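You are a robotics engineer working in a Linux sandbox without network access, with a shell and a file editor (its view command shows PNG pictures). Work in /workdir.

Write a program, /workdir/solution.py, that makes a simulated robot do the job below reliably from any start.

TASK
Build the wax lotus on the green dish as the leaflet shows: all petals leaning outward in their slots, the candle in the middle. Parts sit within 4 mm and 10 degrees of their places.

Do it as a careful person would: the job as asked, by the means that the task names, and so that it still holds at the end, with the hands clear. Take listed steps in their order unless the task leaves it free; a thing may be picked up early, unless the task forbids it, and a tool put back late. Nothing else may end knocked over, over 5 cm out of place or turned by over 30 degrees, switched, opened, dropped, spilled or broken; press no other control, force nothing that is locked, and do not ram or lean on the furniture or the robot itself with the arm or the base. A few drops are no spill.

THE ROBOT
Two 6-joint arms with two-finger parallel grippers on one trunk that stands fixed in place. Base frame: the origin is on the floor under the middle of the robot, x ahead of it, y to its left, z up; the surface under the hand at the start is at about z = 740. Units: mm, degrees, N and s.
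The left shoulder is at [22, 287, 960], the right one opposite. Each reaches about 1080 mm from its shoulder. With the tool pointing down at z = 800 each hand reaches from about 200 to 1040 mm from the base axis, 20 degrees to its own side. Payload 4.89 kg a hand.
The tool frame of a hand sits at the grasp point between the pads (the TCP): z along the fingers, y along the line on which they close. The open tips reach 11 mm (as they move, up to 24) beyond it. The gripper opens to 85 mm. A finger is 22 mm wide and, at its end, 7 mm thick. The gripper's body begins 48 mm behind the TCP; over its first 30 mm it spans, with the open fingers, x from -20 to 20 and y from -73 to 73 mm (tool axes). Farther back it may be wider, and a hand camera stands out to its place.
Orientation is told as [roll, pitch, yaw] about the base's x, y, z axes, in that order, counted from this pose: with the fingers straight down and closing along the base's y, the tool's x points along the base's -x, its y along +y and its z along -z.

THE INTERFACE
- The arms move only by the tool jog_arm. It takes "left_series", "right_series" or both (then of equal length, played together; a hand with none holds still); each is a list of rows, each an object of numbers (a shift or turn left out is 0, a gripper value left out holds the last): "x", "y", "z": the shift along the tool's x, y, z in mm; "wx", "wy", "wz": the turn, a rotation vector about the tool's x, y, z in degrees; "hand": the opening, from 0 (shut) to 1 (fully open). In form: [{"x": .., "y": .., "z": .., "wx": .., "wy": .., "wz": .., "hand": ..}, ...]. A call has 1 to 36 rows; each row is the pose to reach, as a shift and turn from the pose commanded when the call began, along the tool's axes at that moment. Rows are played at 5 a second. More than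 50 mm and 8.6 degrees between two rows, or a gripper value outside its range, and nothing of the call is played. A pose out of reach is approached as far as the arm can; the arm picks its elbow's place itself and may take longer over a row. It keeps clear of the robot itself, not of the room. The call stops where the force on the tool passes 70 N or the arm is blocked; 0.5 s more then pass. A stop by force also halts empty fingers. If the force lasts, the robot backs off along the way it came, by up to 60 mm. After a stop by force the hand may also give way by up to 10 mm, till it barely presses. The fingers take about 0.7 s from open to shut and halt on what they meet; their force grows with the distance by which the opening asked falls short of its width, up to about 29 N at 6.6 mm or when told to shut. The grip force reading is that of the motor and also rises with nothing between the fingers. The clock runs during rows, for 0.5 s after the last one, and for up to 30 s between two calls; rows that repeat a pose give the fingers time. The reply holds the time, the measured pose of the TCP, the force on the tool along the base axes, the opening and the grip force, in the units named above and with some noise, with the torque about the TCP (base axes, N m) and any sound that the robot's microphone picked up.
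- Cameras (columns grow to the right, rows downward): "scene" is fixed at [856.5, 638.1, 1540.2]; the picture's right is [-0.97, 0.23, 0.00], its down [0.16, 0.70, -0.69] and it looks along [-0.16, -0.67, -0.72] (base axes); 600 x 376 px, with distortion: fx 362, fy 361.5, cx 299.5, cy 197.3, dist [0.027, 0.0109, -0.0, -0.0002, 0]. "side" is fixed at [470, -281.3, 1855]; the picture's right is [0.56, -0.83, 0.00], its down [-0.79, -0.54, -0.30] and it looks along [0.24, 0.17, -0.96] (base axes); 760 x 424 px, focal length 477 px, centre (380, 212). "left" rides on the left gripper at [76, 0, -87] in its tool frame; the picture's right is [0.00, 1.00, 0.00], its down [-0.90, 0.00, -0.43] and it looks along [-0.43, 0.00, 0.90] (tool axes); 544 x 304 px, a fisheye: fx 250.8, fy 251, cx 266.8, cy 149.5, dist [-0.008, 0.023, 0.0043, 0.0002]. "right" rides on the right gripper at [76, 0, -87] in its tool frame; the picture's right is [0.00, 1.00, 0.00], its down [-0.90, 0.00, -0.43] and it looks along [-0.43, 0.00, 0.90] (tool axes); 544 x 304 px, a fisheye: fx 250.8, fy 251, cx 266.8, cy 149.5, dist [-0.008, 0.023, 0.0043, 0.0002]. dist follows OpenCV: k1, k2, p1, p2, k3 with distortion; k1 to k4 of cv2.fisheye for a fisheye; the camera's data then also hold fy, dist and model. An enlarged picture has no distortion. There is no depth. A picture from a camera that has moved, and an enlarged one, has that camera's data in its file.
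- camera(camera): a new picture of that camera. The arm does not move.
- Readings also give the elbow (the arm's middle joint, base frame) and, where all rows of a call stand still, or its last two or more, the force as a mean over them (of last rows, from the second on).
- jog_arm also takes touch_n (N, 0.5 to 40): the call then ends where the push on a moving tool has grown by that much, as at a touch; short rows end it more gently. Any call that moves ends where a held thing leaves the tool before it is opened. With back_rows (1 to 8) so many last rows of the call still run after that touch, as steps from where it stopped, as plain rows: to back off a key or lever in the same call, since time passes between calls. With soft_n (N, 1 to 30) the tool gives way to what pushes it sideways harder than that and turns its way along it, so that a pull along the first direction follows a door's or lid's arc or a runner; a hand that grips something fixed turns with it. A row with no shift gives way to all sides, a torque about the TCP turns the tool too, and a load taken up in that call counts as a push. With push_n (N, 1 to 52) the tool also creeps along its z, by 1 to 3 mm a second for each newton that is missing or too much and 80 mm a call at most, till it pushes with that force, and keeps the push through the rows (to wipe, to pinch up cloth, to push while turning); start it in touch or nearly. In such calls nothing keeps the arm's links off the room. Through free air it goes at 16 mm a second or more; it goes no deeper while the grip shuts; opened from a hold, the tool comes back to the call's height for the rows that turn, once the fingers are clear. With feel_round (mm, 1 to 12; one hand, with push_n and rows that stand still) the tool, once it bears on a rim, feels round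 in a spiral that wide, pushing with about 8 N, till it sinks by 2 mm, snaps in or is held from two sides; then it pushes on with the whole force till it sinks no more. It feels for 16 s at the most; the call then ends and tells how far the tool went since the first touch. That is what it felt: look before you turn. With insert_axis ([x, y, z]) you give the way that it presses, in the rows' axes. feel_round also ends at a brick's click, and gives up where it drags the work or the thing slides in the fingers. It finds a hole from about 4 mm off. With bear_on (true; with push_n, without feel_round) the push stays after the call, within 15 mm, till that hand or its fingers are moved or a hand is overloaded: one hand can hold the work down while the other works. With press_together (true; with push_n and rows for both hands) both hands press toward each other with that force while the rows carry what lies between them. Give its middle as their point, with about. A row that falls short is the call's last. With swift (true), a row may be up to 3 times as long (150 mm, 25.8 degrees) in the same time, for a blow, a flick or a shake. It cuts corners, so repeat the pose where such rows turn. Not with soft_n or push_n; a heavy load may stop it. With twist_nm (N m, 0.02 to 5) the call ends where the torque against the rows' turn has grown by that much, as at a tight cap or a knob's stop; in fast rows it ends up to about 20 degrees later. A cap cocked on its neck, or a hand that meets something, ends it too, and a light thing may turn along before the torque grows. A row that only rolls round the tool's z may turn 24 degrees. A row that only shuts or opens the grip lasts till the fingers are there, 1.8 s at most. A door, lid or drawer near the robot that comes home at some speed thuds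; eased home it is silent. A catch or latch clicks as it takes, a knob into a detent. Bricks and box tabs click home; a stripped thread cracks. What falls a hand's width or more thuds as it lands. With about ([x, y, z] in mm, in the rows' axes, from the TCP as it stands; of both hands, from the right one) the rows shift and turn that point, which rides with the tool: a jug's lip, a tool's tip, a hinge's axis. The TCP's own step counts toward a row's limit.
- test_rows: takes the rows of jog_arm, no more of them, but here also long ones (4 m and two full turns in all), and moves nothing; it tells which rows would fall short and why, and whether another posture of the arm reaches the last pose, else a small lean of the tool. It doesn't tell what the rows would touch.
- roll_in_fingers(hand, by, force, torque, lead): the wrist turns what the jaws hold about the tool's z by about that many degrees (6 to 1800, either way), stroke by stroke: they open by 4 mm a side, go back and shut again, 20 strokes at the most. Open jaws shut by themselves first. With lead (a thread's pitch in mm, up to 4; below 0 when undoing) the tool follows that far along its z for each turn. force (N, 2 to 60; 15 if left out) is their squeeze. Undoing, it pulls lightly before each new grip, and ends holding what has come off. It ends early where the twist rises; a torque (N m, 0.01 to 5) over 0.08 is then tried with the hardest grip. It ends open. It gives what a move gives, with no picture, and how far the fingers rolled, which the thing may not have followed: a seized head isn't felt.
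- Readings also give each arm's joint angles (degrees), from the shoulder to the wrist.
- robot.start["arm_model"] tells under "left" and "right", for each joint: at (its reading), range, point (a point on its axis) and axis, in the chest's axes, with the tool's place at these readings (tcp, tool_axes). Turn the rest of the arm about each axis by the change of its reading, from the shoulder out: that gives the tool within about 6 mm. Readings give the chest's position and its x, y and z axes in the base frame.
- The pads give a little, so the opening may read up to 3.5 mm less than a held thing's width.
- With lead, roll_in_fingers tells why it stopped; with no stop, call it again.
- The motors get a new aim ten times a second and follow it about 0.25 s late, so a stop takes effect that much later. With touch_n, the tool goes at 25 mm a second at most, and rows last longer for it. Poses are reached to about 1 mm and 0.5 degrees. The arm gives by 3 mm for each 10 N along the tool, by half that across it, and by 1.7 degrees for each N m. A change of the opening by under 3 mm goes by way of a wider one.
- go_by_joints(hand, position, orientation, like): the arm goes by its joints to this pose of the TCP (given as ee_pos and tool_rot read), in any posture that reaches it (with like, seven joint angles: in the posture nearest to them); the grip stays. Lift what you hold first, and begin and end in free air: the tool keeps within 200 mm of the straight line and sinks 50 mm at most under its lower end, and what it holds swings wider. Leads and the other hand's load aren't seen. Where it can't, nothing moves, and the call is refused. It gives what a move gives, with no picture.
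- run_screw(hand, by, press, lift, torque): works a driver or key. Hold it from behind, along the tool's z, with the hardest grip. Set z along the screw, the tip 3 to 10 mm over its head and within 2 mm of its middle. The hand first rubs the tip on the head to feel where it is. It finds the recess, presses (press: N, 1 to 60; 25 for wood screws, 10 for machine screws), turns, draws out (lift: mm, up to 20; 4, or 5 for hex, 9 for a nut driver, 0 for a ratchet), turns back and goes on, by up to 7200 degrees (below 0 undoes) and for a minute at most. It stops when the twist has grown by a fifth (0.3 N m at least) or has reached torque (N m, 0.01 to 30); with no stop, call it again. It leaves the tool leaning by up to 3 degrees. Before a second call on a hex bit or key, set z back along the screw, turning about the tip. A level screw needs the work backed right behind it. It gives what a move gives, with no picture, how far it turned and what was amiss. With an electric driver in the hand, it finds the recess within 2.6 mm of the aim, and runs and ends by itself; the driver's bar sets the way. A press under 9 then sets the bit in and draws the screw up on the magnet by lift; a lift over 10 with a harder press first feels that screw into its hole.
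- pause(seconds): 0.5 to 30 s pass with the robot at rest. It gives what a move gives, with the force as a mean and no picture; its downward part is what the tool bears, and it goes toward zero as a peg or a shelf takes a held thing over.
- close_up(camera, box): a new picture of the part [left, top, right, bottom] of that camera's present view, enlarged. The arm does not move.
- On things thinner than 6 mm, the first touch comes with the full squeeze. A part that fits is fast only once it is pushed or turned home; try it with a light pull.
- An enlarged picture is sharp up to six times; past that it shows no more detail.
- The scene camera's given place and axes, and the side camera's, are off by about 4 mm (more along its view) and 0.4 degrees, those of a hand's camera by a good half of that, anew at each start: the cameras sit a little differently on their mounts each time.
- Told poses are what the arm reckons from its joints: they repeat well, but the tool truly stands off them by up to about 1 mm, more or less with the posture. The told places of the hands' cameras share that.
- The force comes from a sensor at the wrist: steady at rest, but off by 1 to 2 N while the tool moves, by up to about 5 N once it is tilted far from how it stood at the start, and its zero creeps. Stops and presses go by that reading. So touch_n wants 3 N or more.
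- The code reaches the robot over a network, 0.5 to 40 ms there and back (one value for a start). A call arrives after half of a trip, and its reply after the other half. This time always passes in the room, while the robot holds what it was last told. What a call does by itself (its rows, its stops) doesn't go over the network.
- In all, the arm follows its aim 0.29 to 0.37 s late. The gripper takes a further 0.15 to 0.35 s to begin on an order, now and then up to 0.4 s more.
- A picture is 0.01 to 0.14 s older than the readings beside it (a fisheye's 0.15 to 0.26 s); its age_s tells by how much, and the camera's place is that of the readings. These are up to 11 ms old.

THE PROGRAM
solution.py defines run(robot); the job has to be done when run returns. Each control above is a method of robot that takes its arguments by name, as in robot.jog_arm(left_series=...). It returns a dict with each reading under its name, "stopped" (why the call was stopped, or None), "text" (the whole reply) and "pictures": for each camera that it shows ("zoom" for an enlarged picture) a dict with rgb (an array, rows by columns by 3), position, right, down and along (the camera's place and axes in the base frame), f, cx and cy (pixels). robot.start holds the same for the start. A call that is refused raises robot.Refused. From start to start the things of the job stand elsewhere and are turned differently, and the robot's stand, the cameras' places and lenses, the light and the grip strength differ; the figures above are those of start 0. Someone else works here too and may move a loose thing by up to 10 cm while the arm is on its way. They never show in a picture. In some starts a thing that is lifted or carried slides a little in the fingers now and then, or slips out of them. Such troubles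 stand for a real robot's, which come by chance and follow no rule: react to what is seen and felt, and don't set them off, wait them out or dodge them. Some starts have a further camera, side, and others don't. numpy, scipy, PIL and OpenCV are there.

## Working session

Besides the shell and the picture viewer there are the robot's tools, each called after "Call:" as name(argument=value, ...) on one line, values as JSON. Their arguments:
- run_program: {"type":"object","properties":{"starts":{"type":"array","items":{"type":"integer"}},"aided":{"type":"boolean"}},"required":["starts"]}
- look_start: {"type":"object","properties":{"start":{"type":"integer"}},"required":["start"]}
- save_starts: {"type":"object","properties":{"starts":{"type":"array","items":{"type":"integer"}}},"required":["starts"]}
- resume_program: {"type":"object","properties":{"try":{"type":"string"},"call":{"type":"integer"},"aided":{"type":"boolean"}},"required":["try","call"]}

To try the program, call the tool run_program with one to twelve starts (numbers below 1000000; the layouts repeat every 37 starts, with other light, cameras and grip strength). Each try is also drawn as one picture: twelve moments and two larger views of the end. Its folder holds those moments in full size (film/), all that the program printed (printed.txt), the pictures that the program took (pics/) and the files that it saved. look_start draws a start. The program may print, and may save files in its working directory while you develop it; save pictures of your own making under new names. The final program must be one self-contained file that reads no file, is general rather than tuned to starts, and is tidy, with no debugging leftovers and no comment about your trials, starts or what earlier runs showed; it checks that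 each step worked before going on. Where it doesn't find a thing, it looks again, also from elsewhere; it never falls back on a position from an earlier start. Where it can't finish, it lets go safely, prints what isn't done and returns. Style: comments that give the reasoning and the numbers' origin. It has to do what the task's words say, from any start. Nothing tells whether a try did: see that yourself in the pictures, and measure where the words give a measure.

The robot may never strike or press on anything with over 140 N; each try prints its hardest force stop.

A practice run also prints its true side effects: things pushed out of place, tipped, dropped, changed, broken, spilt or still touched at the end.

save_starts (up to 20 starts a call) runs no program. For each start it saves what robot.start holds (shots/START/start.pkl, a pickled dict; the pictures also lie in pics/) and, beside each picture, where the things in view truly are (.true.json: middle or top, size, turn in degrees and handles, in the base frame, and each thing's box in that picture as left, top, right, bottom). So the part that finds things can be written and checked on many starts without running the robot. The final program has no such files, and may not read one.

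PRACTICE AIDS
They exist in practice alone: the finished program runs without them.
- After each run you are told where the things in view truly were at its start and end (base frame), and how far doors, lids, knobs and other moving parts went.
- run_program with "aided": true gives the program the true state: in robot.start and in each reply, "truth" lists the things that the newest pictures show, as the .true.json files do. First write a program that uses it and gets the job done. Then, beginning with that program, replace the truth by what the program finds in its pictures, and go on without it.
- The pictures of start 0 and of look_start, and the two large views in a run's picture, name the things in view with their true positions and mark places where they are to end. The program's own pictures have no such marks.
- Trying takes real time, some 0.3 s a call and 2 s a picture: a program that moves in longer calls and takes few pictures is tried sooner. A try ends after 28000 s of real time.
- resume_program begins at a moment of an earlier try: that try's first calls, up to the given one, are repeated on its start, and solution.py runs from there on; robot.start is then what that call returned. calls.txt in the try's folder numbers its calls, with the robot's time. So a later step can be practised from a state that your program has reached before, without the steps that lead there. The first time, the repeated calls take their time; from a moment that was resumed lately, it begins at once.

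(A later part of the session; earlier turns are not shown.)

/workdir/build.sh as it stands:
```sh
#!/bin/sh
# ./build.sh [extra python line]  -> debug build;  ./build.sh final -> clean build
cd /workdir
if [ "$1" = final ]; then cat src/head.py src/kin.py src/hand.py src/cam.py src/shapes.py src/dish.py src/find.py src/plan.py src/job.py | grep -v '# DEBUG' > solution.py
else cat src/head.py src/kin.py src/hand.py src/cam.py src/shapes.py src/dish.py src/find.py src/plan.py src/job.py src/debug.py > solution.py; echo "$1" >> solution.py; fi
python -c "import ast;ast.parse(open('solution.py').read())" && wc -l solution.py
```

```bash
cd /workdir && cat src/plan.py
```

```text
# ---------------------------------------------------------------- grasps, and the room that they need
FLIP = Pose(rot_z(180))                                 # the same grasp with the camera on the other side
SINK = {'red': 11.4, 'pink': 11.4, 'white': 11.4, 'candle': 15.}    # how deep a part goes into its slot
MAX_TILT = 58.                                          # beyond that the hand camera nears the table
CRUISE = TABLE + 115                                    # clears the standing candle and the flower, both 97 mm high
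HOVER = 120.                                            # from this far back the camera sees past the fingers
NEVER = math.inf


class Grasp:
    """The tool's pose in a part's frame, the part's width there, and a cost that grows with the risk.

    play is the gap between each open finger and the part; settled is the pose once the pads have squared it."""

    def __init__(self, kind, name, pose, width, play, cost=0., settled=None):
        self.kind, self.name, self.pose, self.width, self.play, self.cost = kind, name, pose, width, play, cost
        self.settled, self.opening = settled or pose, round(width + 2 * play)
        self.release = round(width + (4.4 if name == 'edges' else 8))      # there is little room in the flower

    def both_ways(self):
        return self, Grasp(self.kind, self.name, self.pose @ FLIP, self.width, self.play, self.cost, self.settled @ FLIP)

    def fits(self):
        """Whether the fingers meet the part only where they are meant to. A cupped blade fills no flat gap."""
        width = self.opening - 3 if self.name in ('tip', 'side') else self.width + 1
        cloud = SHAPES[self.kind].cloud
        return min(box_gap(self.settled.inv()(cloud), *hand_boxes(width)),
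                   box_gap(self.pose.inv()(cloud), *hand_boxes(self.opening - 1))) > -0.1


def fan(kind, name, spot, closing, first, angles, width, plays, cost, depths, offsets=(0,), slants=(0,)):
    """Grasps on one spot. The tool comes along `first`, turned about the closing line by each angle;
    the spot lies `depth` behind the finger tips and `offset` off the pads' middle."""
    closing = unit(closing)
    for a, depth, offset, slant in itertools.product(angles, depths, offsets, slants):
        z = turn(closing * a) @ unit(first)
        R = np.c_[cross(closing, z), closing, z]
        pose, settled = (Pose(axes, spot - axes @ [offset, 0, tip_reach(width) - depth]) for axes in (R @ rot_x(slant), R))
        hold = min(depth, 11 - abs(offset))             # the spot's distance from the pad's border
        risk = max(0, 7 - hold) ** 2 / 12 + abs(offset) / 40 + abs(slant) * width / 300
        for play in plays:
            yield Grasp(kind, name, pose, width, play, cost + risk + max(0, 3.5 - play) / 2, settled)


@functools.lru_cache(maxsize=None)
def grasps_of(kind):
    X, Y, around = np.eye(3)[0], np.eye(3)[1], range(-180, 180, 10)
    if kind == 'candle':
        return [grasp for bearing in range(0, 360, 15) for grasp in
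                fan(kind, 'top', UP * (CANDLE_HEIGHT - 12), rot_z(bearing) @ X, -UP, range(0, 91, 15), 20.5, (7, 3), 0, (8,))]
    width, length = 2 * BLADES[kind][0], BLADES[kind][1]
    rim, collar = blade_surface(kind, 0.5, 1.)[0] * [0, 1, 1], 16.5 * UP
    spine, normal = blade_surface(kind, 1 - 9 / length, 0.)
    # Across a cupped blade the pads stand some 5 mm apart.
    found = [*fan(kind, 'edges', rim, X, -UP, around, width, (4.5, 2), 0, (3.5, 5.5, 8), (-6, 0, 6), (0, -7, 7)),
             *fan(kind, 'collar', collar, X, -UP, around, 15., (3.5, 1.5), 0.3, (2.5, 4.5, 7), (-7.5, -4, 0, 4, 7.5), (0, -9, 9, -20, 20)),
             *fan(kind, 'flat', collar - 2 * UP, Y, UP, range(-120, 121, 15), 6.8, (4.5, 2), 1, (4, 7), (-6, 0, 6)),
             *fan(kind, 'tip', spine + normal, normal, cross(X, normal), range(-30, 31, 15), 5., (9,), 0.5, (9,))]
    for side in (1, -1):
        (edge, inner), normal = blade_surface(kind, 0.5, np.array([side, side * (1 - 20 / width)]))
        closing = cross(inner - edge, cross(X, normal[0]))
        found += fan(kind, 'side', (edge + inner) / 2, closing, inner - edge, range(-45, 46, 15), 3.5, (6,), 2, (5,))
    return found


@functools.lru_cache(maxsize=None)
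def hand_wires(opening, shut):
    """Points along the edges of the fingers' boxes."""
    steps = np.linspace(-1, 1, 9)
    cube = np.array([np.roll([a, b, t], k) for k in range(3) for a in (-1, 1) for b in (-1, 1) for t in steps])
    middles, halves = hand_boxes(opening, shut)
    return (middles[:10, None] + halves[:10, None] * cube).reshape(-1, 3)


def gap_between(a, b):
    """The least gap between the fingers of two hands that hold one part by these grasps."""
    return min(box_gap((v.settled.inv() @ u.settled)(hand_wires(u.opening, u.width)), *hand_boxes(v.opening, v.width))
               for u, v in ((a, b), (b, a)))


def tightness(gap, enough):
    """A cost for a narrow gap: none from `enough` on, 3 at a touch."""
    return 3 * max(0., 1 - gap / enough) ** 2


def tilt_of(pose):
    return math.degrees(math.acos(max(-1., min(1., -pose.R[2, 2]))))


def finger_tips(pose, opening, shut=None):
    """The height of the fingers' lowest point."""
    middles, halves = (boxes[:8] for boxes in hand_boxes(opening, shut))
    return (middles @ pose.R[2] - halves @ abs(pose.R[2])).min() + pose.p[2]


def dish_shape():
    posts = [block(*SLOT_OUT, -12, 0, pose=slot) for kind in RINGS for slot in slots_of(kind)]
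    tiers = [lathe((DISH_RADIUS, 0), (DISH_RADIUS, 11.5), (60, 13)), lathe((47, 0), (47, 21)), lathe((32, 0), (32, 29)),
             lathe((SOCKET_OUT, 0), (SOCKET_OUT, SOCKET_TOP))]
    return Shape(2.5, *tiers, *posts)


def mouths_of(kind, dish):
    """The slots for a kind of part, in the base frame."""
    return [dish @ mouth for mouth in (slots_of(kind) if kind in RINGS else [Pose(p=UP * SOCKET_TOP)])]


def seated(kind, mouth):
    """A part's pose in its slot. The slot's play lets a petal lean outward by 5 degrees."""
    return mouth @ (Pose(rot_x(-5), [0, -0.5, 0]) if kind in RINGS else Pose()).shifted(-SINK[kind] * UP)


class Room:
    """The table, the walls and the given things, for measuring the free space around a hand or an arm."""

    def __init__(self, things, borders):
        self.points = np.concatenate([thing.cloud for thing in things] + [np.zeros((1, 3))])
        self.tree, self.coarse = (cKDTree(points, balanced_tree=False) for points in (self.points, self.points[::7]))
        self.borders = borders

    def finger_gap(self, pose, opening, shut=None):
        gap = min(10., 3 * (finger_tips(pose, opening, shut) - TABLE))    # a touch on the table does no harm
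        if gap > 0:
            middles, halves = (boxes[:8] for boxes in hand_boxes(opening, shut))
            span = (abs(middles) + halves).max(0) + 6
            near = self.points[self.tree.query_ball_point(pose([0, 0, -6]), math.hypot(span[1], 32), return_sorted=False)]
            near = (near - pose.p) @ pose.R
            gap = min(gap, box_gap(near[(abs(near) < span).all(1)], middles, halves))
        return gap

    def hand_gap(self, pose, opening):
        """The gap around the gripper's body, by its boxes; they fit more closely than its balls."""
        middles, halves = (boxes[8:] for boxes in hand_boxes(opening))
        near = self.coarse.data[self.coarse.query_ball_point(pose([0, 0, -100]), 125, return_sorted=False)]
        lowest = (middles @ pose.R[2] - halves @ abs(pose.R[2])).min() + pose.p[2]
        return min(lowest - TABLE, box_gap((near - pose.p) @ pose.R, middles, halves) - 1)

    def body_gap(self, balls, first=0):
        """The gap from balls to the walls and, for those from `first` on, to the table and the things."""
        x, y, z, r = balls.T
        # The neighbour's table on the left holds only low things, so the arm may reach over it a little.
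        walls = np.minimum.reduce([self.borders[1] - x, y - self.borders[2], self.borders[3] + 130 - y]) - r
        things = np.minimum(z[first:] - TABLE, self.coarse.query(balls[first:, :3], distance_upper_bound=95)[0] - 1)
        return min(walls.min(), (things - r[first:]).min())

    def part_gap(self, points):
        return min(self.tree.query(points, distance_upper_bound=40)[0].min(), 40)

    def covers(self, part):
        """Whether something stands in the way of lifting a part straight up."""
        return self.part_gap((part.cloud[::3] + UP * np.arange(8, 70, 4)[:, None, None]).reshape(-1, 3)) < 1.3


# ---------------------------------------------------------------- choosing how to move a part
class Planner:
    """Rates the ways to pick one part up, to pass it to the other hand and to set it into a free slot."""

    def __init__(self, job, part, more=()):
        self.job, self.part, self.kind = job, part, part.kind
        others = [thing for thing in job.things if thing is not part] + list(more)
        self.room = Room(others, job.borders)
        self.parked = {hand: hand.other.balls(hand.other.home) for hand in job.hands}
        self.slots, self.slot_costs, self.crowdings = [], {}, {}
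        for index, mouth in job.free_slots(self.kind):
            shape = part.at(seated(self.kind, mouth)).cloud
            loose = Room([thing for thing in job.loose() if thing is not part], job.borders).part_gap(shape)
            spins = range(0, 360, 90) if self.kind == 'candle' else (0,)
            self.slots += [(2 * tightness(loose, 30), index, mouth @ Pose(rot_z(spin))) for spin in spins if loose > 2]

    def stance(self, hand, opening, *poses, other=None):
        """The cost of the arm's standing at the first pose and passing the others, with the other arm at home or as given."""
        gap = 99.
        for pose in (poses[0], *map(hand.eased, poses[1:])):
            balls = arm_balls(hand, pose, opening)
            if balls is None:
                return NEVER
            apart = ball_gap(balls, self.parked[hand]) - 15 if other is None else ball_gap(balls, other)
            around = self.room.body_gap(balls)
            if around < 15:
                around = min(self.room.body_gap(balls, len(hand_balls(opening))), self.room.hand_gap(pose, opening))
            gap = min(gap, around, apart)
        return tightness(gap, 15) if gap > 0 else NEVER

    def crowding(self, grasp):
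        """What it costs that the fingers have little room at this grasp, or that a like one has failed."""
        if grasp not in self.crowdings:
            pose, cost = self.part.pose @ grasp.pose, NEVER
            gap = self.room.finger_gap(pose, grasp.opening, grasp.width)
            if gap > 0.3 and min(self.room.finger_gap(pose.shifted(UP * h), grasp.width) for h in (15, 35)) > 0 and grasp.fits:
                cost = tightness(gap, 5) + 2 * sum(np.linalg.norm(pose.p - other.p) < 10 and pose.R[:, 2] @ other.R[:, 2] > 0.94
                                                   for other in self.job.failed)
            self.crowdings[grasp] = cost
        return self.crowdings[grasp]

    def picks(self, hands, names=None):
        """The ways to pick the part up, as (least cost of this and all later ones, cost, hand, grasp)."""
        grasps = grasps_of(self.kind)
        tilts = np.degrees(np.arccos(np.clip([-self.part.pose.R[2] @ grasp.pose.R[:, 2] for grasp in grasps], -1, 1)))
        queue = sorted((grasp.cost + (tilt / 35) ** 2, k, False) for k, (grasp, tilt) in enumerate(zip(grasps, tilts))
                       if tilt < MAX_TILT and (names is None or grasp.name in names))
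        while queue and queue[0][0] < 10:
            bound, k, rated = heapq.heappop(queue)
            if not rated:
                heapq.heappush(queue, (bound + self.crowding(grasps[k]), k, True))
                continue
            for hand, way in itertools.product(hands, grasps[k].both_ways):
                pose = self.part.pose @ way.pose
                stance = self.stance(hand, way.opening, pose, pose.backed(HOVER), pose.shifted(UP * (CRUISE - TABLE)))
                if stance < NEVER:
                    yield bound, bound + stance + abs(hand.roll(pose) - hand.roll(hand.aim)) / 500, hand, way

    def best_pick(self, hands):
        best = (NEVER, None, None)
        for bound, *option in self.picks(hands):
            if bound > best[0]:
                break
            best = min(best, tuple(option), key=lambda option: option[0])
        return best

    def best_slot(self, hand, grasp):
        """For a part held so: the least cost of setting it in, with the slot's index and its mouth."""
        if (hand, grasp) not in self.slot_costs:
            best, tilt = (NEVER, None, None), tilt_of(grasp.settled)
            # The camera has to look at a petal's inner face or edge to see its tab.
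            blind = grasp.name == 'edges' and grasp.settled(CAMERA.p)[1] > 0
            for cost, index, mouth in self.slots if tilt < MAX_TILT else ():
                cost += (tilt / 35) ** 2 + 2 * blind
                pose = mouth.shifted(-SINK[self.kind] * UP) @ grasp.settled
                if cost < best[0]:
                    # The neighbours have play in their slots, so an opening finger may push them a little.
                    gap = min(self.room.finger_gap(pose, grasp.release, grasp.width) + 1.5,
                              *(self.room.finger_gap(pose.shifted(UP * h), grasp.width) for h in (8, 20)))
                    cost += tightness(gap, 4) if gap > -0.3 else NEVER
                if cost < best[0]:
                    cost += self.stance(hand, grasp.release, pose, pose.backed(70), pose.shifted(UP * 100))
                    best = min(best, (cost, index, mouth), key=lambda option: option[0])
            self.slot_costs[hand, grasp] = best
        return self.slot_costs[hand, grasp]

    def meeting_cost(self, giver, held, grasp, pose):
        """The cost of passing the part, which is at this pose, from the giver's grasp to the other hand's."""
        give, take = pose @ held.settled, pose @ grasp.pose
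        giving, taking = arm_balls(giver, give, held.opening), arm_balls(giver.other, take, grasp.opening)
        if giving is None or taking is None or ball_gap(giving, taking) < 0:
            return NEVER
        return self.stance(giver, held.opening, give, give.backed(90), other=taking) / 2 + \
            self.stance(giver.other, grasp.opening, take, take.backed(HOVER), other=giving) / 2

    def best_meeting(self, giver, held):
        """The best hand-over of a part held so: its cost, the other hand's grasp and the part's pose.

        The two tools form a V over the table in front of the dish, each leaning to its own side."""
        options = []
        for grasp in grasps_of(self.kind):
            between = angle(grasp.pose.R[:, 2], held.settled.R[:, 2])
            if grasp.name in ('edges', 'tip') and grasp.cost < 0.6 and tilt_of(grasp.pose) < 45 and 60 < between < 150 \
                    and grasp.fits and (gap := gap_between(held, grasp)) > 3:
                cost = grasp.cost + ((between - 100) / 35) ** 2 + tightness(gap - 2, 6)
                options += [(cost + self.best_slot(giver.other, way)[0], way) for way in grasp.both_ways]
        best, place = (NEVER, None, None), self.job.dish.pose.p + [-200, 0, 165]
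        # The two hands' bodies stand the same way to each other however the part is turned.
        body = lambda grasp: np.c_[grasp.settled(hand_balls(grasp.opening)[:, :3]), hand_balls(grasp.opening)[:, 3]]
        options = [(cost, grasp) for cost, grasp in options if ball_gap(body(held), body(grasp)) > 1]
        for cost, grasp in sorted(options, key=lambda option: option[0])[:5]:
            a, b = held.settled.R[:, 2], grasp.pose.R[:, 2]
            across, up = unit(a - b) * giver.sign, -unit(a + b)
            for leaning in LEANINGS:
                extra = np.linalg.norm(leaning) / 50
                if cost + extra >= best[0]:
                    break
                R = turn(leaning) @ np.array([cross(across, up), across, up])
                pose = Pose(R, place - R @ self.part.shape.middle)
                best = min(best, (cost + extra + self.meeting_cost(giver, held, grasp, pose), grasp, pose),
                           key=lambda option: option[0])
        return best

    def best_plan(self, hands):
        """The best pick from which the part gets into a slot: (cost, hand, grasp). A hand-over costs 2.5 more."""
        best = (NEVER, None, None)
        for bound, cost, hand, grasp in self.picks(hands, ('edges', 'tip', 'top')):
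            if bound > best[0]:
                break
            best = min(best, (cost + self.best_slot(hand, grasp)[0], hand, grasp), key=lambda option: option[0])
        for bound, cost, hand, grasp in itertools.islice(self.picks(hands), 40 * (self.kind in RINGS)):
            if bound + 3.5 > best[0]:
                break
            if cost + 3.5 < best[0]:
                best = min(best, (cost + 2.5 + self.best_meeting(hand, grasp)[0], hand, grasp), key=lambda option: option[0])
        return best

    def best_drag(self, hands):
        """For a part that the fingers cannot get around: a hand, the pose in which its shut fingers
        press on the part's middle, and the shift that draws it into the open."""
        cloud, best = self.part.cloud, (NEVER, None, None, None)
        for bearing in range(0, 360, 20):
            shift = rot_z(bearing) @ [40, 0, 0]
            gaps = [self.room.part_gap(cloud + shift * share) for share in (0.15, 0.3, 0.6, 1)]
            cost = sum(tightness(gap, 30) for gap in gaps) + 3 * (min(gaps) < 1.5) + 5 * (inside(self.job.borders, cloud + shift).min() < 50)
            for hand, yaw in itertools.product(hands if cost < best[0] else (), range(bearing, bearing + 360, 90)):
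                pose = hand.eased(Pose(rot_z(yaw) @ DOWN, self.part.middle + UP * tip_reach(0)))
                pose = pose.shifted(self.part.middle - pose([0, 0, tip_reach(0)]))
                local = pose.inv()(cloud)
                pose = pose.backed(tip_reach(0) - local[(abs(local[:, :2]) < [11, 7]).all(1), 2].min(initial=40))
                path = [pose.shifted(shift * share - 2 * UP) for share in (0, 0.25, 0.5, 0.75, 1)]
                extra = tightness(max(0, min(self.room.finger_gap(step.shifted(UP), 0) for step in path)), 6) + \
                    self.stance(hand, 0, pose, path[-1], pose.backed(HOVER)) + abs(hand.roll(pose) - hand.roll(hand.aim)) / 300
                best = min(best, (cost + extra, hand, pose, shift), key=lambda option: option[0])
        return best[1:]

    def best_spot(self, hand, held):
        """The tool pose that lays the part down on a free patch of the table, as nearly in its usual lie as may be."""
        job, rest = self.job, held.settled.R.T @ RESTING[self.kind]
        lean = cross(rest, -UP)                         # in the tool frame, where up is -z
        need = angle(rest, -UP)
        amount = min(need, 45) if need < 125 else 0
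        lay = turn(unit(lean + 1e-9) * amount)
        spots = plan_grid(job.dish.pose.p - [80, 0, 0], 240, 480, 30, TABLE).reshape(-1, 3)
        free = cKDTree(self.room.points[::5, :2]).query(spots[:, :2])[0]
        free = np.minimum.reduce([free, inside(job.borders, spots), np.linalg.norm(spots - job.dish.pose.p, axis=1) - 130])
        costs = np.linalg.norm(spots - hand.aim.p, axis=1) / 300 + np.maximum(0, 110 - free) / 15
        best = (NEVER, None)
        for k, yaw in itertools.product(np.argsort(costs)[:25], range(0, 360, 45)):
            part = self.part.at(Pose(rot_z(yaw) @ DOWN @ lay) @ held.settled.inv())
            pose = part.pose @ held.settled
            low = min(part.lowest, finger_tips(pose, held.opening, held.width))
            pose = pose.shifted(spots[k] - [*part.middle[:2], low])
            cost = costs[k] + abs(hand.roll(pose) - hand.roll(hand.aim)) / 200
            if cost < best[0]:
                cost += self.stance(hand, held.opening, pose, pose.backed(HOVER), pose.shifted(UP * (CRUISE - TABLE)))
                best = min(best, (cost, pose), key=lambda option: option[0])
        return best[1]


# Turns of the V that the two tools form at a hand-over, smallest first.
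LEANINGS = sorted(itertools.product((0, -15, 15, -30, 30), (0, -20, 20, -40), (0, -25, 25, -50, 50)), key=np.linalg.norm)
```

```bash
cd /workdir && ./build.sh
```

```text
1948 solution.py
```

Call:
run_program(starts=[0,1,3,9], aided=true)

```text
start 0: the program ran to its end; ended at 2249 s after 1041 calls; force stops 0; side effects: none; picture: runs/014_start0/film.png
truly, at the start (base frame, mm): large red petal middle [700.0, 175.0, 777.0], turned -90.0 degrees; large red petal middle [501.0, 49.0, 742.0], turned -85.0 degrees; large red petal middle [594.0, 17.0, 742.0], turned 68.0 degrees; large red petal middle [764.0, 331.0, 742.0], turned 116.0 degrees; large red petal middle [819.0, 77.0, 748.0], turned 28.0 degrees; large red petal middle [1039.0, 269.0, 742.0], turned -84.0 degrees; large red petal middle [910.0, 220.0, 748.0], turned 107.0 degrees; large red petal middle [674.0, 266.0, 748.0], turned -121.0 degrees; medium pink petal middle [1028.0, -411.0, 742.0], turned -136.0 degrees; medium pink petal middle [617.0, -505.0, 742.0], turned 83.0 degrees; medium pink petal middle [831.0, -540.0, 742.0], turned 52.0 degrees; medium pink petal middle [587.0, -114.0, 742.0], turned 144.0 degrees; medium pink petal middle [550.0, -317.0, 742.0], turned 98.0 degrees; medium pink petal middle [705.0, -484.0, 742.0], turned 29.0 degrees; small white petal middle [637.0, -238.0, 743.0], turned 122.0 degrees; small white petal middle [794.0, -295.0, 749.0], turned 69.0 degrees
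truly, at the end (base frame, mm): large red petal middle [717.0, -17.0, 779.0], turned 22.0 degrees; large red petal middle [716.0, -174.0, 779.0], turned 157.0 degrees; large red petal middle [671.0, -63.0, 779.0], turned 67.0 degrees; large red petal middle [671.0, -127.0, 779.0], turned 112.0 degrees; large red petal middle [782.0, -17.0, 779.0], turned -23.0 degrees; large red petal middle [828.0, -64.0, 779.0], turned -68.0 degrees; large red petal middle [782.0, -174.0, 779.0], turned -158.0 degrees; large red petal middle [828.0, -128.0, 779.0], turned -113.0 degrees; medium pink petal middle [699.0, -66.0, 795.0], turned 60.0 degrees; medium pink petal middle [800.0, -67.0, 795.0], turned -60.0 degrees; medium pink petal middle [749.0, -154.0, 795.0], turned 180.0 degrees; medium pink petal middle [800.0, -125.0, 795.0], turned -120.0 degrees; medium pink petal middle [750.0, -37.0, 795.0], turned 0.0 degrees; medium pink petal middle [699.0, -125.0, 795.0], turned 120.0 degrees; small white petal middle [760.0, -65.0, 803.0], turned -18.0 degrees; small white petal middle [759.0, -126.0, 803.0], turned -162.0 degrees
found {'red': 8, 'pink': 6, 'white': 5, 'candle': 1}
laying a white part down elsewhere
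laying a white part down elsewhere
trouble: the red part is not seen in the hand
trouble: the grasp on the red part failed
laying a red part down elsewhere
drawing a red part into the open
drawing a red part into the open
drawing a red part into the open
drawing a red part into the open
trouble: no way to pass the white part over
trouble: the white part is not seen in the hand
trouble: the white part does not go into its slot
trouble: the white part is not seen in the hand
trouble: the candle part does not go into its slot
trouble: the candle part does not go into its slot
trouble: the candle part does not go into its slot
the lotus is built
built 20 real 3425 cpu 317

start 1: the program ran to its end; ended at 2339 s after 1105 calls; force stops 0; side effects: none; picture: runs/014_start1/film.png
truly, at the start (base frame, mm): large red petal middle [646.0, 272.0, 748.0], turned -14.0 degrees; large red petal middle [761.0, 369.0, 742.0], turned 164.0 degrees; large red petal middle [795.0, 300.0, 777.0], turned -90.0 degrees; large red petal middle [789.0, 97.0, 748.0], turned 28.0 degrees; large red petal middle [568.0, -13.0, 742.0], turned 68.0 degrees; large red petal middle [868.0, 346.0, 754.0], turned 168.0 degrees; large red petal middle [944.0, 249.0, 742.0], turned -82.0 degrees; large red petal middle [681.0, 120.0, 750.0], turned -71.0 degrees; medium pink petal middle [593.0, -401.0, 742.0], turned -168.0 degrees; medium pink petal middle [692.0, -302.0, 755.0], turned 18.0 degrees; medium pink petal middle [790.0, -503.0, 742.0], turned -174.0 degrees; medium pink petal middle [628.0, -186.0, 748.0], turned -126.0 degrees; medium pink petal middle [446.0, -196.0, 742.0], turned 80.0 degrees; medium pink petal middle [916.0, -444.0, 742.0],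 turned -20.0 degrees; small white petal middle [872.0, -252.0, 761.0], turned -25.0 degrees; small white petal middle [849.0, -361.0, 753.0], turned -93.0 degrees
truly, at the end (base frame, mm): large red petal middle [672.0, -78.0, 779.0], turned 112.0 degrees; large red petal middle [829.0, -78.0, 779.0], turned -113.0 degrees; large red petal middle [783.0, -124.0, 779.0], turned -158.0 degrees; large red petal middle [829.0, -12.0, 779.0], turned -68.0 degrees; large red petal middle [718.0, 33.0, 779.0], turned 22.0 degrees; large red petal middle [718.0, -124.0, 779.0], turned 157.0 degrees; large red petal middle [783.0, 33.0, 779.0], turned -23.0 degrees; large red petal middle [672.0, -13.0, 779.0], turned 67.0 degrees; medium pink petal middle [750.0, -104.0, 795.0], turned 180.0 degrees; medium pink petal middle [700.0, -74.0, 795.0], turned 120.0 degrees; medium pink petal middle [700.0, -16.0, 795.0], turned 60.0 degrees; medium pink petal middle [801.0, -16.0, 795.0], turned -60.0 degrees; medium pink petal middle [801.0, -74.0, 795.0], turned -120.0 degrees; medium pink petal middle [751.0, 13.0, 795.0], turned 0.0 degrees; small white petal middle [725.0, -26.0, 803.0], turned 54.0 degrees; small white petal middle [725.0, -64.0, 803.0], turned 126.0 degrees
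found {'red': 8, 'pink': 6, 'white': 5, 'candle': 1}
laying a white part down elsewhere
trouble: the grasp on the white part failed
laying a white part down elsewhere
laying a red part down elsewhere
trouble: the red part is not where it was
found {'red': 0, 'pink': 6, 'white': 5, 'candle': 1}
laying a red part down elsewhere
trouble: stopped in row 8 (right hand): the held thing left the tool; the commanded pose is now the measured one
drawing a white part into the open
drawing a white part into the open
drawing a white part into the open
drawing a white part into the open
drawing a white part into the open
drawing a white part into the open
drawing a white part into the open
trouble: the grasp on the white part failed
drawing a white part into the open
drawing a white part into the open
drawing a white part into the open
drawing a white part into the open
drawing a white part into the open
drawing a white part into the open
drawing a white part into the open
drawing a white part into the open
drawing a white part into the open
trouble: the grasp on the white part failed
drawing a white part into the open
drawing a white part into the open
drawing a white part into the open
trouble: no grasp for the white part
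trouble: the grasp on the white part failed
drawing a white part into the open
drawing a white part into the open
drawing a white part into the open
drawing a white part into the open
trouble: no way to pass the white part over
the lotus is built
built 20 real 3144 cpu 302

start 3: the program ran to its end; ended at 2549 s after 1171 calls; force stops 0; side effects: none; picture: runs/014_start3/film.png
truly, at the start (base frame, mm): large red petal middle [700.0, 225.0, 777.0], turned -90.0 degrees; large red petal middle [748.0, 421.0, 742.0], turned -42.0 degrees; large red petal middle [603.0, 120.0, 742.0], turned -5.0 degrees; large red petal middle [535.0, -19.0, 742.0], turned 142.0 degrees; large red petal middle [886.0, 36.0, 742.0], turned 18.0 degrees; large red petal middle [930.0, 390.0, 742.0], turned -172.0 degrees; large red petal middle [890.0, 225.0, 777.0], turned -90.0 degrees; large red petal middle [800.0, 114.0, 748.0], turned -62.0 degrees; medium pink petal middle [767.0, -369.0, 754.0], turned -100.0 degrees; medium pink petal middle [621.0, -310.0, 748.0], turned -48.0 degrees; medium pink petal middle [600.0, -142.0, 742.0], turned 164.0 degrees; medium pink petal middle [465.0, -133.0, 742.0], turned 58.0 degrees; medium pink petal middle [773.0, -165.0, 742.0], turned 6.0 degrees; medium pink petal middle [852.0, -465.0, 742.0], turned 13.0 degrees; small white petal middle [636.0, -89.0, 743.0], turned 179.0 degrees; small white petal middle [911.0, -187.0, 743.0], turned 1.0 degrees
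truly, at the end (base frame, mm): large red petal middle [783.0, 33.0, 779.0], turned -23.0 degrees; large red petal middle [671.0, -12.0, 779.0], turned 67.0 degrees; large red petal middle [781.0, -124.0, 779.0], turned -158.0 degrees; large red petal middle [715.0, -123.0, 779.0], turned 157.0 degrees; large red petal middle [828.0, -14.0, 779.0], turned -68.0 degrees; large red petal middle [827.0, -78.0, 779.0], turned -113.0 degrees; large red petal middle [670.0, -77.0, 779.0], turned 112.0 degrees; large red petal middle [717.0, 34.0, 779.0], turned 22.0 degrees; medium pink petal middle [750.0, 14.0, 795.0], turned -1.0 degrees; medium pink petal middle [748.0, -103.0, 795.0], turned 179.0 degrees; medium pink petal middle [699.0, -15.0, 795.0], turned 59.0 degrees; medium pink petal middle [800.0, -16.0, 795.0], turned -61.0 degrees; medium pink petal middle [799.0, -75.0, 795.0], turned -121.0 degrees; medium pink petal middle [698.0, -74.0, 795.0], turned 119.0 degrees; small white petal middle [723.0, -26.0, 803.0], turned 53.0 degrees; small white petal middle [781.0, -45.0, 803.0], turned -91.0 degrees
found {'red': 8, 'pink': 6, 'white': 5, 'candle': 1}
laying a pink part down elsewhere
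laying a white part down elsewhere
laying a white part down elsewhere
trouble: the white part is not seen in the hand
trouble: the white part is not seen in the hand
laying a white part down elsewhere
trouble: the grasp on the white part failed
drawing a white part into the open
drawing a white part into the open
drawing a white part into the open
drawing a white part into the open
drawing a white part into the open
laying a white part down elsewhere
trouble: no grasp for the white part
drawing a white part into the open
trouble: the white part is not seen in the hand
trouble: the white part is not seen in the hand
trouble: the white part is not seen in the hand
trouble: the white part is not seen in the hand
trouble: no way to pass the white part over
trouble: the white part is not seen in the hand
trouble: the candle part does not go into its slot
the lotus is built
built 20 real 3667 cpu 236

start 9: the program ran to its end; ended at 3018 s after 1187 calls; force stops 0; side effects: none; picture: runs/014_start9/film.png
truly, at the start (base frame, mm): large red petal middle [664.0, 93.0, 742.0], turned -132.0 degrees; large red petal middle [478.0, 231.0, 742.0], turned 51.0 degrees; large red petal middle [476.0, 14.0, 742.0], turned 34.0 degrees; large red petal middle [615.0, 360.0, 742.0], turned 71.0 degrees; large red petal middle [745.0, 150.0, 777.0], turned -90.0 degrees; large red petal middle [775.0, 417.0, 742.0], turned 18.0 degrees; large red petal middle [950.0, 274.0, 742.0], turned -56.0 degrees; large red petal middle [817.0, 113.0, 751.0], turned 52.0 degrees; medium pink petal middle [632.0, -480.0, 742.0], turned 51.0 degrees; medium pink petal middle [809.0, -515.0, 742.0], turned -159.0 degrees; medium pink petal middle [660.0, -366.0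, 755.0], turned -179.0 degrees; medium pink petal middle [901.0, -330.0, 742.0], turned -8.0 degrees; medium pink petal middle [799.0, 22.0, 742.0], turned 73.0 degrees; medium pink petal middle [714.0, -251.0, 756.0], turned -153.0 degrees; small white petal middle [566.0, -226.0, 743.0], turned -161.0 degrees; small white petal middle [856.0, -247.0, 745.0], turned 0.0 degrees
truly, at the end (base frame, mm): large red petal middle [782.0, -28.0, 779.0], turned -57.0 degrees; large red petal middle [639.0, -121.0, 779.0], turned 123.0 degrees; large red petal middle [692.0, -158.0, 779.0], turned 168.0 degrees; large red petal middle [794.0, -91.0, 780.0], turned -102.0 degrees; large red petal middle [664.0, -4.0, 779.0], turned 33.0 degrees; large red petal middle [728.0, 8.0, 779.0], turned -12.0 degrees; large red petal middle [757.0, -146.0, 779.0], turned -147.0 degrees; large red petal middle [628.0, -57.0, 779.0], turned 78.0 degrees; medium pink petal middle [755.0, -37.0, 795.0], turned -49.0 degrees; medium pink petal middle [666.0, -113.0, 795.0], turned 131.0 degrees; medium pink petal middle [700.0, -17.0, 795.0], turned 11.0 degrees; medium pink petal middle [655.0, -56.0, 795.0], turned 71.0 degrees; medium pink petal middle [766.0, -94.0, 795.0], turned -109.0 degrees; medium pink petal middle [723.0, -132.0, 796.0], turned -169.0 degrees; small white petal middle [742.0, -67.0, 803.0], turned -79.0 degrees; small white petal middle [682.0, -61.0, 803.0], turned 65.0 degrees
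e: the white part is not where it was
drawing a white part into the open
trouble: the white part is not where it was
drawing a white part into the open
trouble: the white part is not where it was
drawing a white part into the open
trouble: the white part is not where it was
drawing a white part into the open
trouble: the white part is not where it was
drawing a white part into the open
trouble: the white part is not where it was
drawing a white part into the open
trouble: the white part is not where it was
drawing a white part into the open
trouble: the white part is not where it was
drawing a white part into the open
trouble: the white part is not where it was
drawing a white part into the open
trouble: the white part is not where it was
drawing a white part into the open
trouble: the white part is not where it was
drawing a white part into the open
trouble: the white part is not where it was
drawing a white part into the open
trouble: the white part is not where it was
drawing a white part into the open
trouble: the white part is not where it was
drawing a white part into the open
trouble: the white part is not where it was
drawing a white part into the open
trouble: the white part is not where it was
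drawing a white part into the open
trouble: the white part is not where it was
drawing a white part into the open
trouble: the white part is not where it was
drawing a white part into the open
trouble: the white part is not where it was
drawing a white part into the open
trouble: the white part is not where it was
drawing a white part into the open
trouble: the white part is not where it was
drawing a white part into the open
trouble: the white part is not where it was
drawing a white part into the open
trouble: the white part is not where it was
drawing a white part into the open
trouble: the white part is not where it was
drawing a white part into the open
trouble: the white part is not where it was
drawing a white part into the open
trouble: the white part is not where it was
drawing a white part into the open
trouble: the white part is not where it was
drawing a white part into the open
trouble: the white part is not where it was
drawing a white part into the open
trouble: the white part is not where it was
drawing a white part into the open
trouble: the white part is not where it was
drawing a white part into the open
trouble: the white part is not where it was
not done, parts missing from the dish: {'white': 1, 'candle': 1}
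built 18 real 4457 cpu 736
```

```bash
cd /workdir && ls runs/014_start0 && cat runs/014_start0/log.txt | cut -c1-170 | head -150
```

```text
calls.txt
film
film.png
log.pkl
log.txt
pics
printed.txt
solution.py
    20    30 c11 calibrated right [749.1 -95.1 739.5] -0.08 [ 1.   1.9 -3.1] [ 0.2 -0.2  0. ] 458.25
    59    83 c34 calibrated left [750.2 -93.4 740.3] -0.07 [ 0.5 -0.6  2.7] [ 0. -0. -0.] 446.75
    80   138 c47 ## found {'red': 8, 'pink': 6, 'white': 5, 'candle': 1}
    80   139 c47 ## laying a white part down elsewhere
   107   161 c51 found white q 0.89 views [22, 23] moved [ 0.3  1.2 -0.8] [ 0.2 -0.4 -1.7] up [ 1.6 -8.7  4.6] low -1.57
   107   161 c51 pick white [ 728.  -183.7  754.6] left edges cost 0.33 tilt 12.22 theta 70.00
   114   167 c54 closed edges 0.38 31.60 32.00 [-0.2  1.   0.8]
   124   180 c58 put down [ 459.  -173.2  764.7] 5.98
   128   185 c60 ## laying a white part down elsewhere
   139   196 c65 found white q 0.93 views [24, 25] moved [ 0.3  2.  -0.1] [-0.2 -0.4 -1.6] up [-0.1 -9.8  1.9] low -1.85
   139   196 c65 pick white [ 628.9 -144.2  744.7] right edges cost 0.20 tilt 1.27 theta 80.00
   146   203 c68 closed edges -0.46 31.20 32.00 [ 0.  -0.3 -0.1]
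   157   216 c72 put down [ 468.  -425.1  764.8] 5.03
   173   235 c78 found red q 0.88 views [26, 27] moved [ 0.5  0.1 -1.1] [-1.  -1.  -0.9] up [ 0.1 -5.5  8.3] low -0.94
   173   236 c78 pick red [818.1  76.6 758. ] right edges cost 2.24 tilt 24.71 theta 12.19
   181   242 c81 closed edges 0.28 49.10 50.00 [0.9 0.4 2.4]
   185   248 c84 held red q 0.93 views [28] moved [-7.9  2.3 -1.9] [1.5 9.1 3.1] up [-0.5 -5.3  8.5] low 111.22
   185   248 c84 slot 1 0.13
   190   255 c87 dish [-0.4 -0.1  0. ] 317.00
   190   255 c87 held red q 0.96 views [29] moved [ 0.7 -2.1 -0.5] [-0.3 -0.7 -0.3] up [ 0.1 -0.1 10. ] low 54.61
   190   255 c87 aim [ 0.5 -1.3 29.7] [-0.3 -0.8 -0.3]
   195   260 c89 down 0 0 5.60 [-0.2  0.1 -1.7]
   197   263 c90 again 11.99 [0.7 0.  0.8]
   201   268 c93 seated red q 0.93 views [30] moved [ 0.2  0.3 -0.2] [ 0.1 -0.9 -0.3] up [ 0.2 -0.8 10. ] low 13.08
   201   268 c93 ## red part 1 is in place
   209   280 c97 found red q 0.93 views [31, 32] moved [ 0.2 -0.4 -0. ] [-1.   0.1 -0. ] up [ 0.1 -6.9  7.3] low -0.85
   209   280 c97 pick red [590.8  17.4 752.5] right edges cost 0.78 tilt 23.40 theta 20.00
   216   286 c100 closed edges -0.46 49.60 50.00 [-0.6  0.9 -0.8]
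   221   292 c103 held red q 0.86 views [33] moved [-0.4  2.9 -2.8] [ 2.  -0.5  0.1] up [ 0.1 -6.6  7.5] low 112.85
   221   292 c103 slot 3 0.27
   226   299 c106 dish [ 0.1 -0.4  0.2] 231.00
   226   299 c106 held red q 0.86 views [34] moved [-0.3 -1.  -0.6] [-0.5  0.1  0.2] up [-0. -0. 10.] low 54.23
   226   299 c106 aim [-0.1 -0.4 29.1] [-0.2  0.3 -0. ]
   230   305 c108 down 0 0 4.28 [-0.2  0.  -0.1]
   232   307 c109 again 4.24 [-2.2  0.2  2.1]
   232   308 c110 dish [ 0.2 -0.5  0.1] 217.00
   232   308 c110 held red q 0.86 views [35] moved [ 0.4 -0.5  0.5] [-0.5 -0.3  0. ] up [ 0.  -0.1 10. ] low 21.42
   232   308 c110 aim [ 0.8  0.  -3.7] [-0.4 -0.1  0.1]
   236   314 c112 down 0 0 11.37 [ 0.2 -0.5  0.9]
   240   319 c115 seated red q 0.94 views [36] moved [-0.3  0.  -0. ] [-0.2 -0.8 -0. ] up [ 0.1 -0.9 10. ] low 13.32
   240   319 c115 ## red part 2 is in place
   252   334 c120 found red q 0.96 views [37, 38] moved [-0.1  0.2  0.1] [ 0.2 -0.6 -0.5] up [-0.  -0.7 10. ] low 11.28
   252   334 c120 pick red [694.1 175.2 785.3] left edges cost 0.01 tilt 3.79 theta 0.00
   259   341 c123 closed edges 0.60 49.60 50.00 [0.5 0.4 2.8]
   264   348 c126 held red q 0.90 views [39] moved [-0.1  0.6 -1.5] [ 0.2 -1.9 -0.2] up [ 0.3 -0.6 10. ] low 113.40
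   264   348 c126 slot 5 0.00
   270   357 c129 dish [0.2 0.  0.3] 329.00
   270   357 c129 held red q 0.16 views [40] moved [ 1.6 10.8 -2. ] [10.  -1.1 -0.8] up [0.2 1.7 9.8] low 53.25
   270   357 c129 ## trouble: the red part is not seen in the hand
   282   371 c133 put down [506.1 194.3 768.8] 1.75
   301   392 c142 searched [694.1 175.  755. ] {'red': 6, 'pink': 6, 'white': 5, 'candle': 1}
   312   406 c148 searched [471.3 162.5 755. ] {'red': 6, 'pink': 6, 'white': 5, 'candle': 1}
   321   418 c152 found red q 0.91 views [47, 48] moved [ 0.4  0.1 -0.7] [-0.2 -1.5 -0.8] up [ 0.1 -6.9  7.2] low -0.89
   321   419 c152 pick red [501.3  49.5 752.9] left edges cost 0.80 tilt 23.94 theta 20.00
   329   425 c155 closed edges 0.46 49.60 50.00 [ 1.  -0.2 -0.4]
   333   431 c158 held red q 0.95 views [49] moved [-0.9  2.4 -3.4] [ 2.1 -1.4 -0.8] up [ 0.3 -6.7  7.4] low 112.56
   333   431 c158 slot 5 0.26
   340   440 c161 dish [ 0.2 -0.1 -0.1] 285.00
   340   440 c161 held red q 0.94 views [50] moved [ 2.7 -0.9 -0.1] [-0.2 -0.1 -0.1] up [-0. -0. 10.] low 55.04
   340   440 c161 aim [ 2.8 -0.9 30.2] [-0.1  0.1 -0.1]
   345   446 c163 down 0 0 11.94 [-2.4 -0.2  4.1]
   350   451 c166 seated red q 0.93 views [51] moved [ 0.   0.3 -0. ] [-0.2  0.2  0. ] up [-0.  -0.9 10. ] low 13.36
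   350   451 c166 ## red part 3 is in place
   360   464 c170 found red q 0.98 views [52, 53] moved [-0.1  0.4 -1.1] [-0.4  0.6  1. ] up [ 0.  -5.4  8.4] low -1.11
   360   465 c170 pick red [908.4 219.4 758.5] left edges cost 1.21 tilt 12.79 theta 20.00
   368   472 c174 closed edges 0.80 49.60 50.00 [0.1 1.2 0.5]
   372   479 c177 held red q 0.96 views [54] moved [ 0.8  1.  -2.3] [-0.3 -0.1 -1.2] up [ 0.1 -5.5  8.4] low 111.92
   372   479 c177 slot 6 0.34
   378   490 c180 dish [ 0.1 -0.1  0. ] 253.00
   378   490 c180 held red q 0.96 views [55] moved [-1.4 -1.4 -0.8] [ 0.   0.1 -0.1] up [-0.1 -0.  10. ] low 54.14
   378   490 c180 aim [-1.7 -2.  29.2] [-0.1  0.4 -0.1]
   384   497 c182 down 0 0 12.48 [-0.6  0.1  3.9]
   388   502 c185 seated red q 0.94 views [56] moved [-0.7  0.2  0. ] [-0.1  0.1  0.4] up [-0.  -0.9 10. ] low 13.42
   388   502 c185 ## red part 4 is in place
   397   517 c189 found red q 0.94 views [57, 58] moved [-0.7  0.6 -0.7] [0.3 1.1 0.9] up [ 0.2 -5.5  8.4] low -0.83
   397   519 c189 pick red [672.4 265.8 758.2] left edges cost 4.94 tilt 15.49 theta 21.14
   405   527 c192 closed edges 0.39 12.00 50.00 [-1.8 -0.9 11.8]
   410   531 c194 ## trouble: the grasp on the red part failed
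   424   547 c201 searched [672.2 265.5 755. ] {'red': 4, 'pink': 6, 'white': 5, 'candle': 1}
   452   594 c205 found red q 0.98 views [62, 63] moved [-0.9  0.8 -1. ] [-0.2 -0.1  0.5] up [ 5.3 -6.1  5.9] low -2.03
   452   599 c205 pick red [516.1 205.4 752.6] left collar cost 6.47 tilt 17.48 theta 61.98
   463   607 c208 closed collar 0.23 16.00 15.00 [0.3 0.5 2.7]
   467   613 c210 meeting 1.21 edges 20.00
   480   631 c215 held red q 0.98 views [64, 65] moved [ 1.7  2.2 -2.1] [ 2.4 -3.9 -9.7] up [ 1.2 -3.   9.5] low 134.75
   487   640 c218 closed edges -0.49 49.60 50.00 [ 2.  -1.  -1.7]
   492   648 c222 held red q 0.91 views [66, 67] moved [ 1.1 -0.2 -0.7] [-0.7  0.3  0.3] up [ 1.1 -3.1  9.5] low 134.46
   495   652 c223 slot 2 1.00
   505   665 c227 dish [-0.3  0.   0.1] 342.00
   505   665 c227 held red q 0.92 views [68] moved [-3.1  0.1  0.3] [0.3 0.7 0.3] up [-0.2  0.1 10. ] low 55.26
   505   665 c227 aim [-3.5 -0.3 30.3] [0.3 0.9 0.1]
   511   672 c229 down 0 0 11.96 [1.1 0.5 1.2]
   515   677 c232 seated red q 0.98 views [69] moved [-0.7 -0.  -0.2] [0.7 0.4 0. ] up [-0.1 -0.8 10. ] low 13.27
   515   677 c232 ## red part 5 is in place
   538   710 c237 found red q 0.95 views [70, 71] moved [-0.3 -0.2 -0.5] [-2.4  0.8  1. ] up [ 0.1 -6.9  7.3] low -1.33
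   538   711 c237 pick red [761.4 330.4 752.5] left edges cost 1.52 tilt 23.40 theta 20.00
   546   718 c240 closed edges 0.13 49.60 50.00 [0.1 1.  3. ]
   550   724 c243 held red q 0.95 views [72] moved [ 0.2  2.4 -2.8] [ 1.8  1.3 -0.1] up [ 0.  -6.7  7.5] low 113.29
   550   724 c243 slot 4 1.44
   556   731 c246 dish [-0.1 -0.3  0.1] 184.00
   556   732 c246 held red q 0.93 views [73] moved [0.2 0.3 0. ] [-0.1  0.1 -0. ] up [-0.  0. 10.] low 55.07
   556   732 c246 aim [-0.   0.1 29.9] [ 0.3  0.1 -0.1]
   561   737 c248 down 0 0 3.89 [-0.7  0.  -0.2]
   562   740 c249 again 4.94 [ 0.5 -0.3 -0.2]
   562   742 c250 dish [ 0.  -0.2  0.1] 170.00
   562   742 c250 held red q 0.89 views [74] moved [-0.3  0.3  0.2] [0.9 0.3 0.1] up [-0.1  0.1 10. ] low 20.35
   562   742 c250 aim [-0.6  0.3 -4.6] [ 0.7  0.4 -0. ]
   567   748 c252 down 0 0 11.34 [ 0.  -0.6  0. ]
   571   753 c255 seated red q 0.91 views [75] moved [ 0.  -0.1  0.2] [-0.4 -0.3 -0.2] up [ 0.1 -0.9 10. ] low 13.62
   571   753 c255 ## red part 6 is in place
   571   772 c255 ## laying a red part down elsewhere
   599   793 c259 found red q 0.92 views [76, 77] moved [-0.4  0.5 -0.5] [-0.   0.1  0. ] up [-0.  -6.9  7.2] low -0.76
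   599   793 c259 pick red [1039.3  269.2  752.9] left edges cost 0.55 tilt 26.00 theta 70.00
   606   799 c262 closed edges 0.19 49.60 50.00 [-0.8  1.2  0.6]
   616   813 c266 put down [910.6 384.9 769.5] 5.69
   634   839 c272 found red q 0.97 views [78, 79] moved [-0.9  0.4 -0.8] [-0.8 -1.   1. ] up [ 0.  -6.8  7.3] low -1.06
   634   841 c272 pick red [909.7 386.6 752.4] left edges cost 3.59 tilt 3.18 theta 40.00
   644   849 c276 closed edges 0.84 49.60 50.00 [0.2 0.6 0.3]
   648   855 c279 held red q 0.94 views [80] moved [-1.5  1.4 -1.5] [-0.  -0.4  0.1] up [ 0.1 -6.9  7.3] low 112.72
   648   855 c279 slot 0 2.88
   654   862 c282 dish [-0.1  0.2  0.1] 147.00
   654   862 c282 held red q 0.94 views [81] moved [0.3 0.6 0.4] [-0.1 -0.2 -0. ] up [ 0.  0. 10.] low 55.03
   654   862 c282 aim [ 0.4  0.8 29.9] [ 0.1 -0.1  0. ]
   659   869 c284 down 0 0 11.29 [0.  1.7 1.8]
   664   874 c287 seated red q 0.96 views [82] moved [-0.   0.2  0.5] [-0.3  0.1  0.1] up [-0.  -0.9 10. ] low 13.92
   664   874 c287 ## red part 7 is in place
   664   879 c287 ## drawing a red part into the open
   676   891 c291 found red q 0.90 views [83, 84] moved [ 0.2  0.2 -0.3] [ 0.7 -0.7 -0. ] up [-4.4 -5.1  7.4] low -0.34
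   676   897 c291 ## drawing a red part into the open
   694   914 c296 found red q 0.94 views [85, 86] moved [ 0.6  1.3 -0.9] [1.5 0.6 1.3] up [-4.6 -4.8  7.5] low -1.64
   694   920 c296 ## drawing a red part into the open
   712   936 c301 found red q 0.91 views [87, 88] moved [ 0.7  0.1 -1.4] [-0.7 -0.8 -1.2] up [-4.4 -5.   7.5] low -1.32
   712   942 c301 ## drawing a red part into the open
   727   955 c306 found red q 0.97 views [89, 90] moved [ 0.8  1.3 -1. ] [ 0.  -0.5 -0.6] up [-4.2 -5.   7.5] low -1.68
   752   987 c311 found red q 0.92 views [91, 92] moved [ 0.1 -0.  -0.4] [-1.3  1.1  0.6] up [-4.4 -5.1  7.3] low -0.43
   752   992 c311 pick red [668.9 259.9 757.7] left collar cost 12.95 tilt 23.85 theta 61.98
   763  1001 c314 closed collar 0.09 16.00 15.00 [-1.4  1.2  2.1]
   767  1007 c316 meeting 6.47 edges 10.00
   777  1021 c321 held red q 0.98 views [93, 94] moved [-1.4  0.2 -1.3] [ 1.4  4.6 11.7] up [-1.6 -3.8  9.1] low 140.67
   784  1029 c324 closed edges 0.03 49.60 50.00 [ 1.4 -0.3 -1.7]
   789  1037 c328 held red q 0.91 views [95, 96] moved [ 2.3 -2.3 -1.1] [-0.9  0.  -0.6] up [-1.5 -3.9  9.1] low 140.65
   792  1041 c329 slot 7 4.75
   797  1049 c332 dish [ 0.2 -0.1 -0.2] 149.00
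   797  1049 c332 held red q 0.84 views [97] moved [-0.7 -1.   0. ] [ 0.1 -0.5  0.5] up [ 0.   0.1 10. ] low 55.42
   797  1049 c332 aim [-1.6 -0.9 30.7] [ 0.4 -0.1  0.4]
   802  1056 c334 down 0 0 12.89 [-0.8 -0.3  2.5]
   806  1061 c337 seated red q 0.94 views [98] moved [-0.7 -0.5 -0.5] [0.4 0.7 0.1] up [-0.1 -0.8 10. ] low 12.91
   806  1061 c337 ## red part 8 is in place
   822  1080 c342 found pink q 0.98 views [99, 100] moved [-0.1  1.1 -0.9] [ 0.4 -0.3  0.2] up [ 0.  -8.8  4.7] low -1.32
   822  1081 c342 pick pink [ 584.5 -115.3  748.5] left edges cost 1.72 tilt 21.76 theta 40.00
   830  1087 c345 closed edges -0.42 43.50 44.00 [-0.3  0.8  1. ]
```

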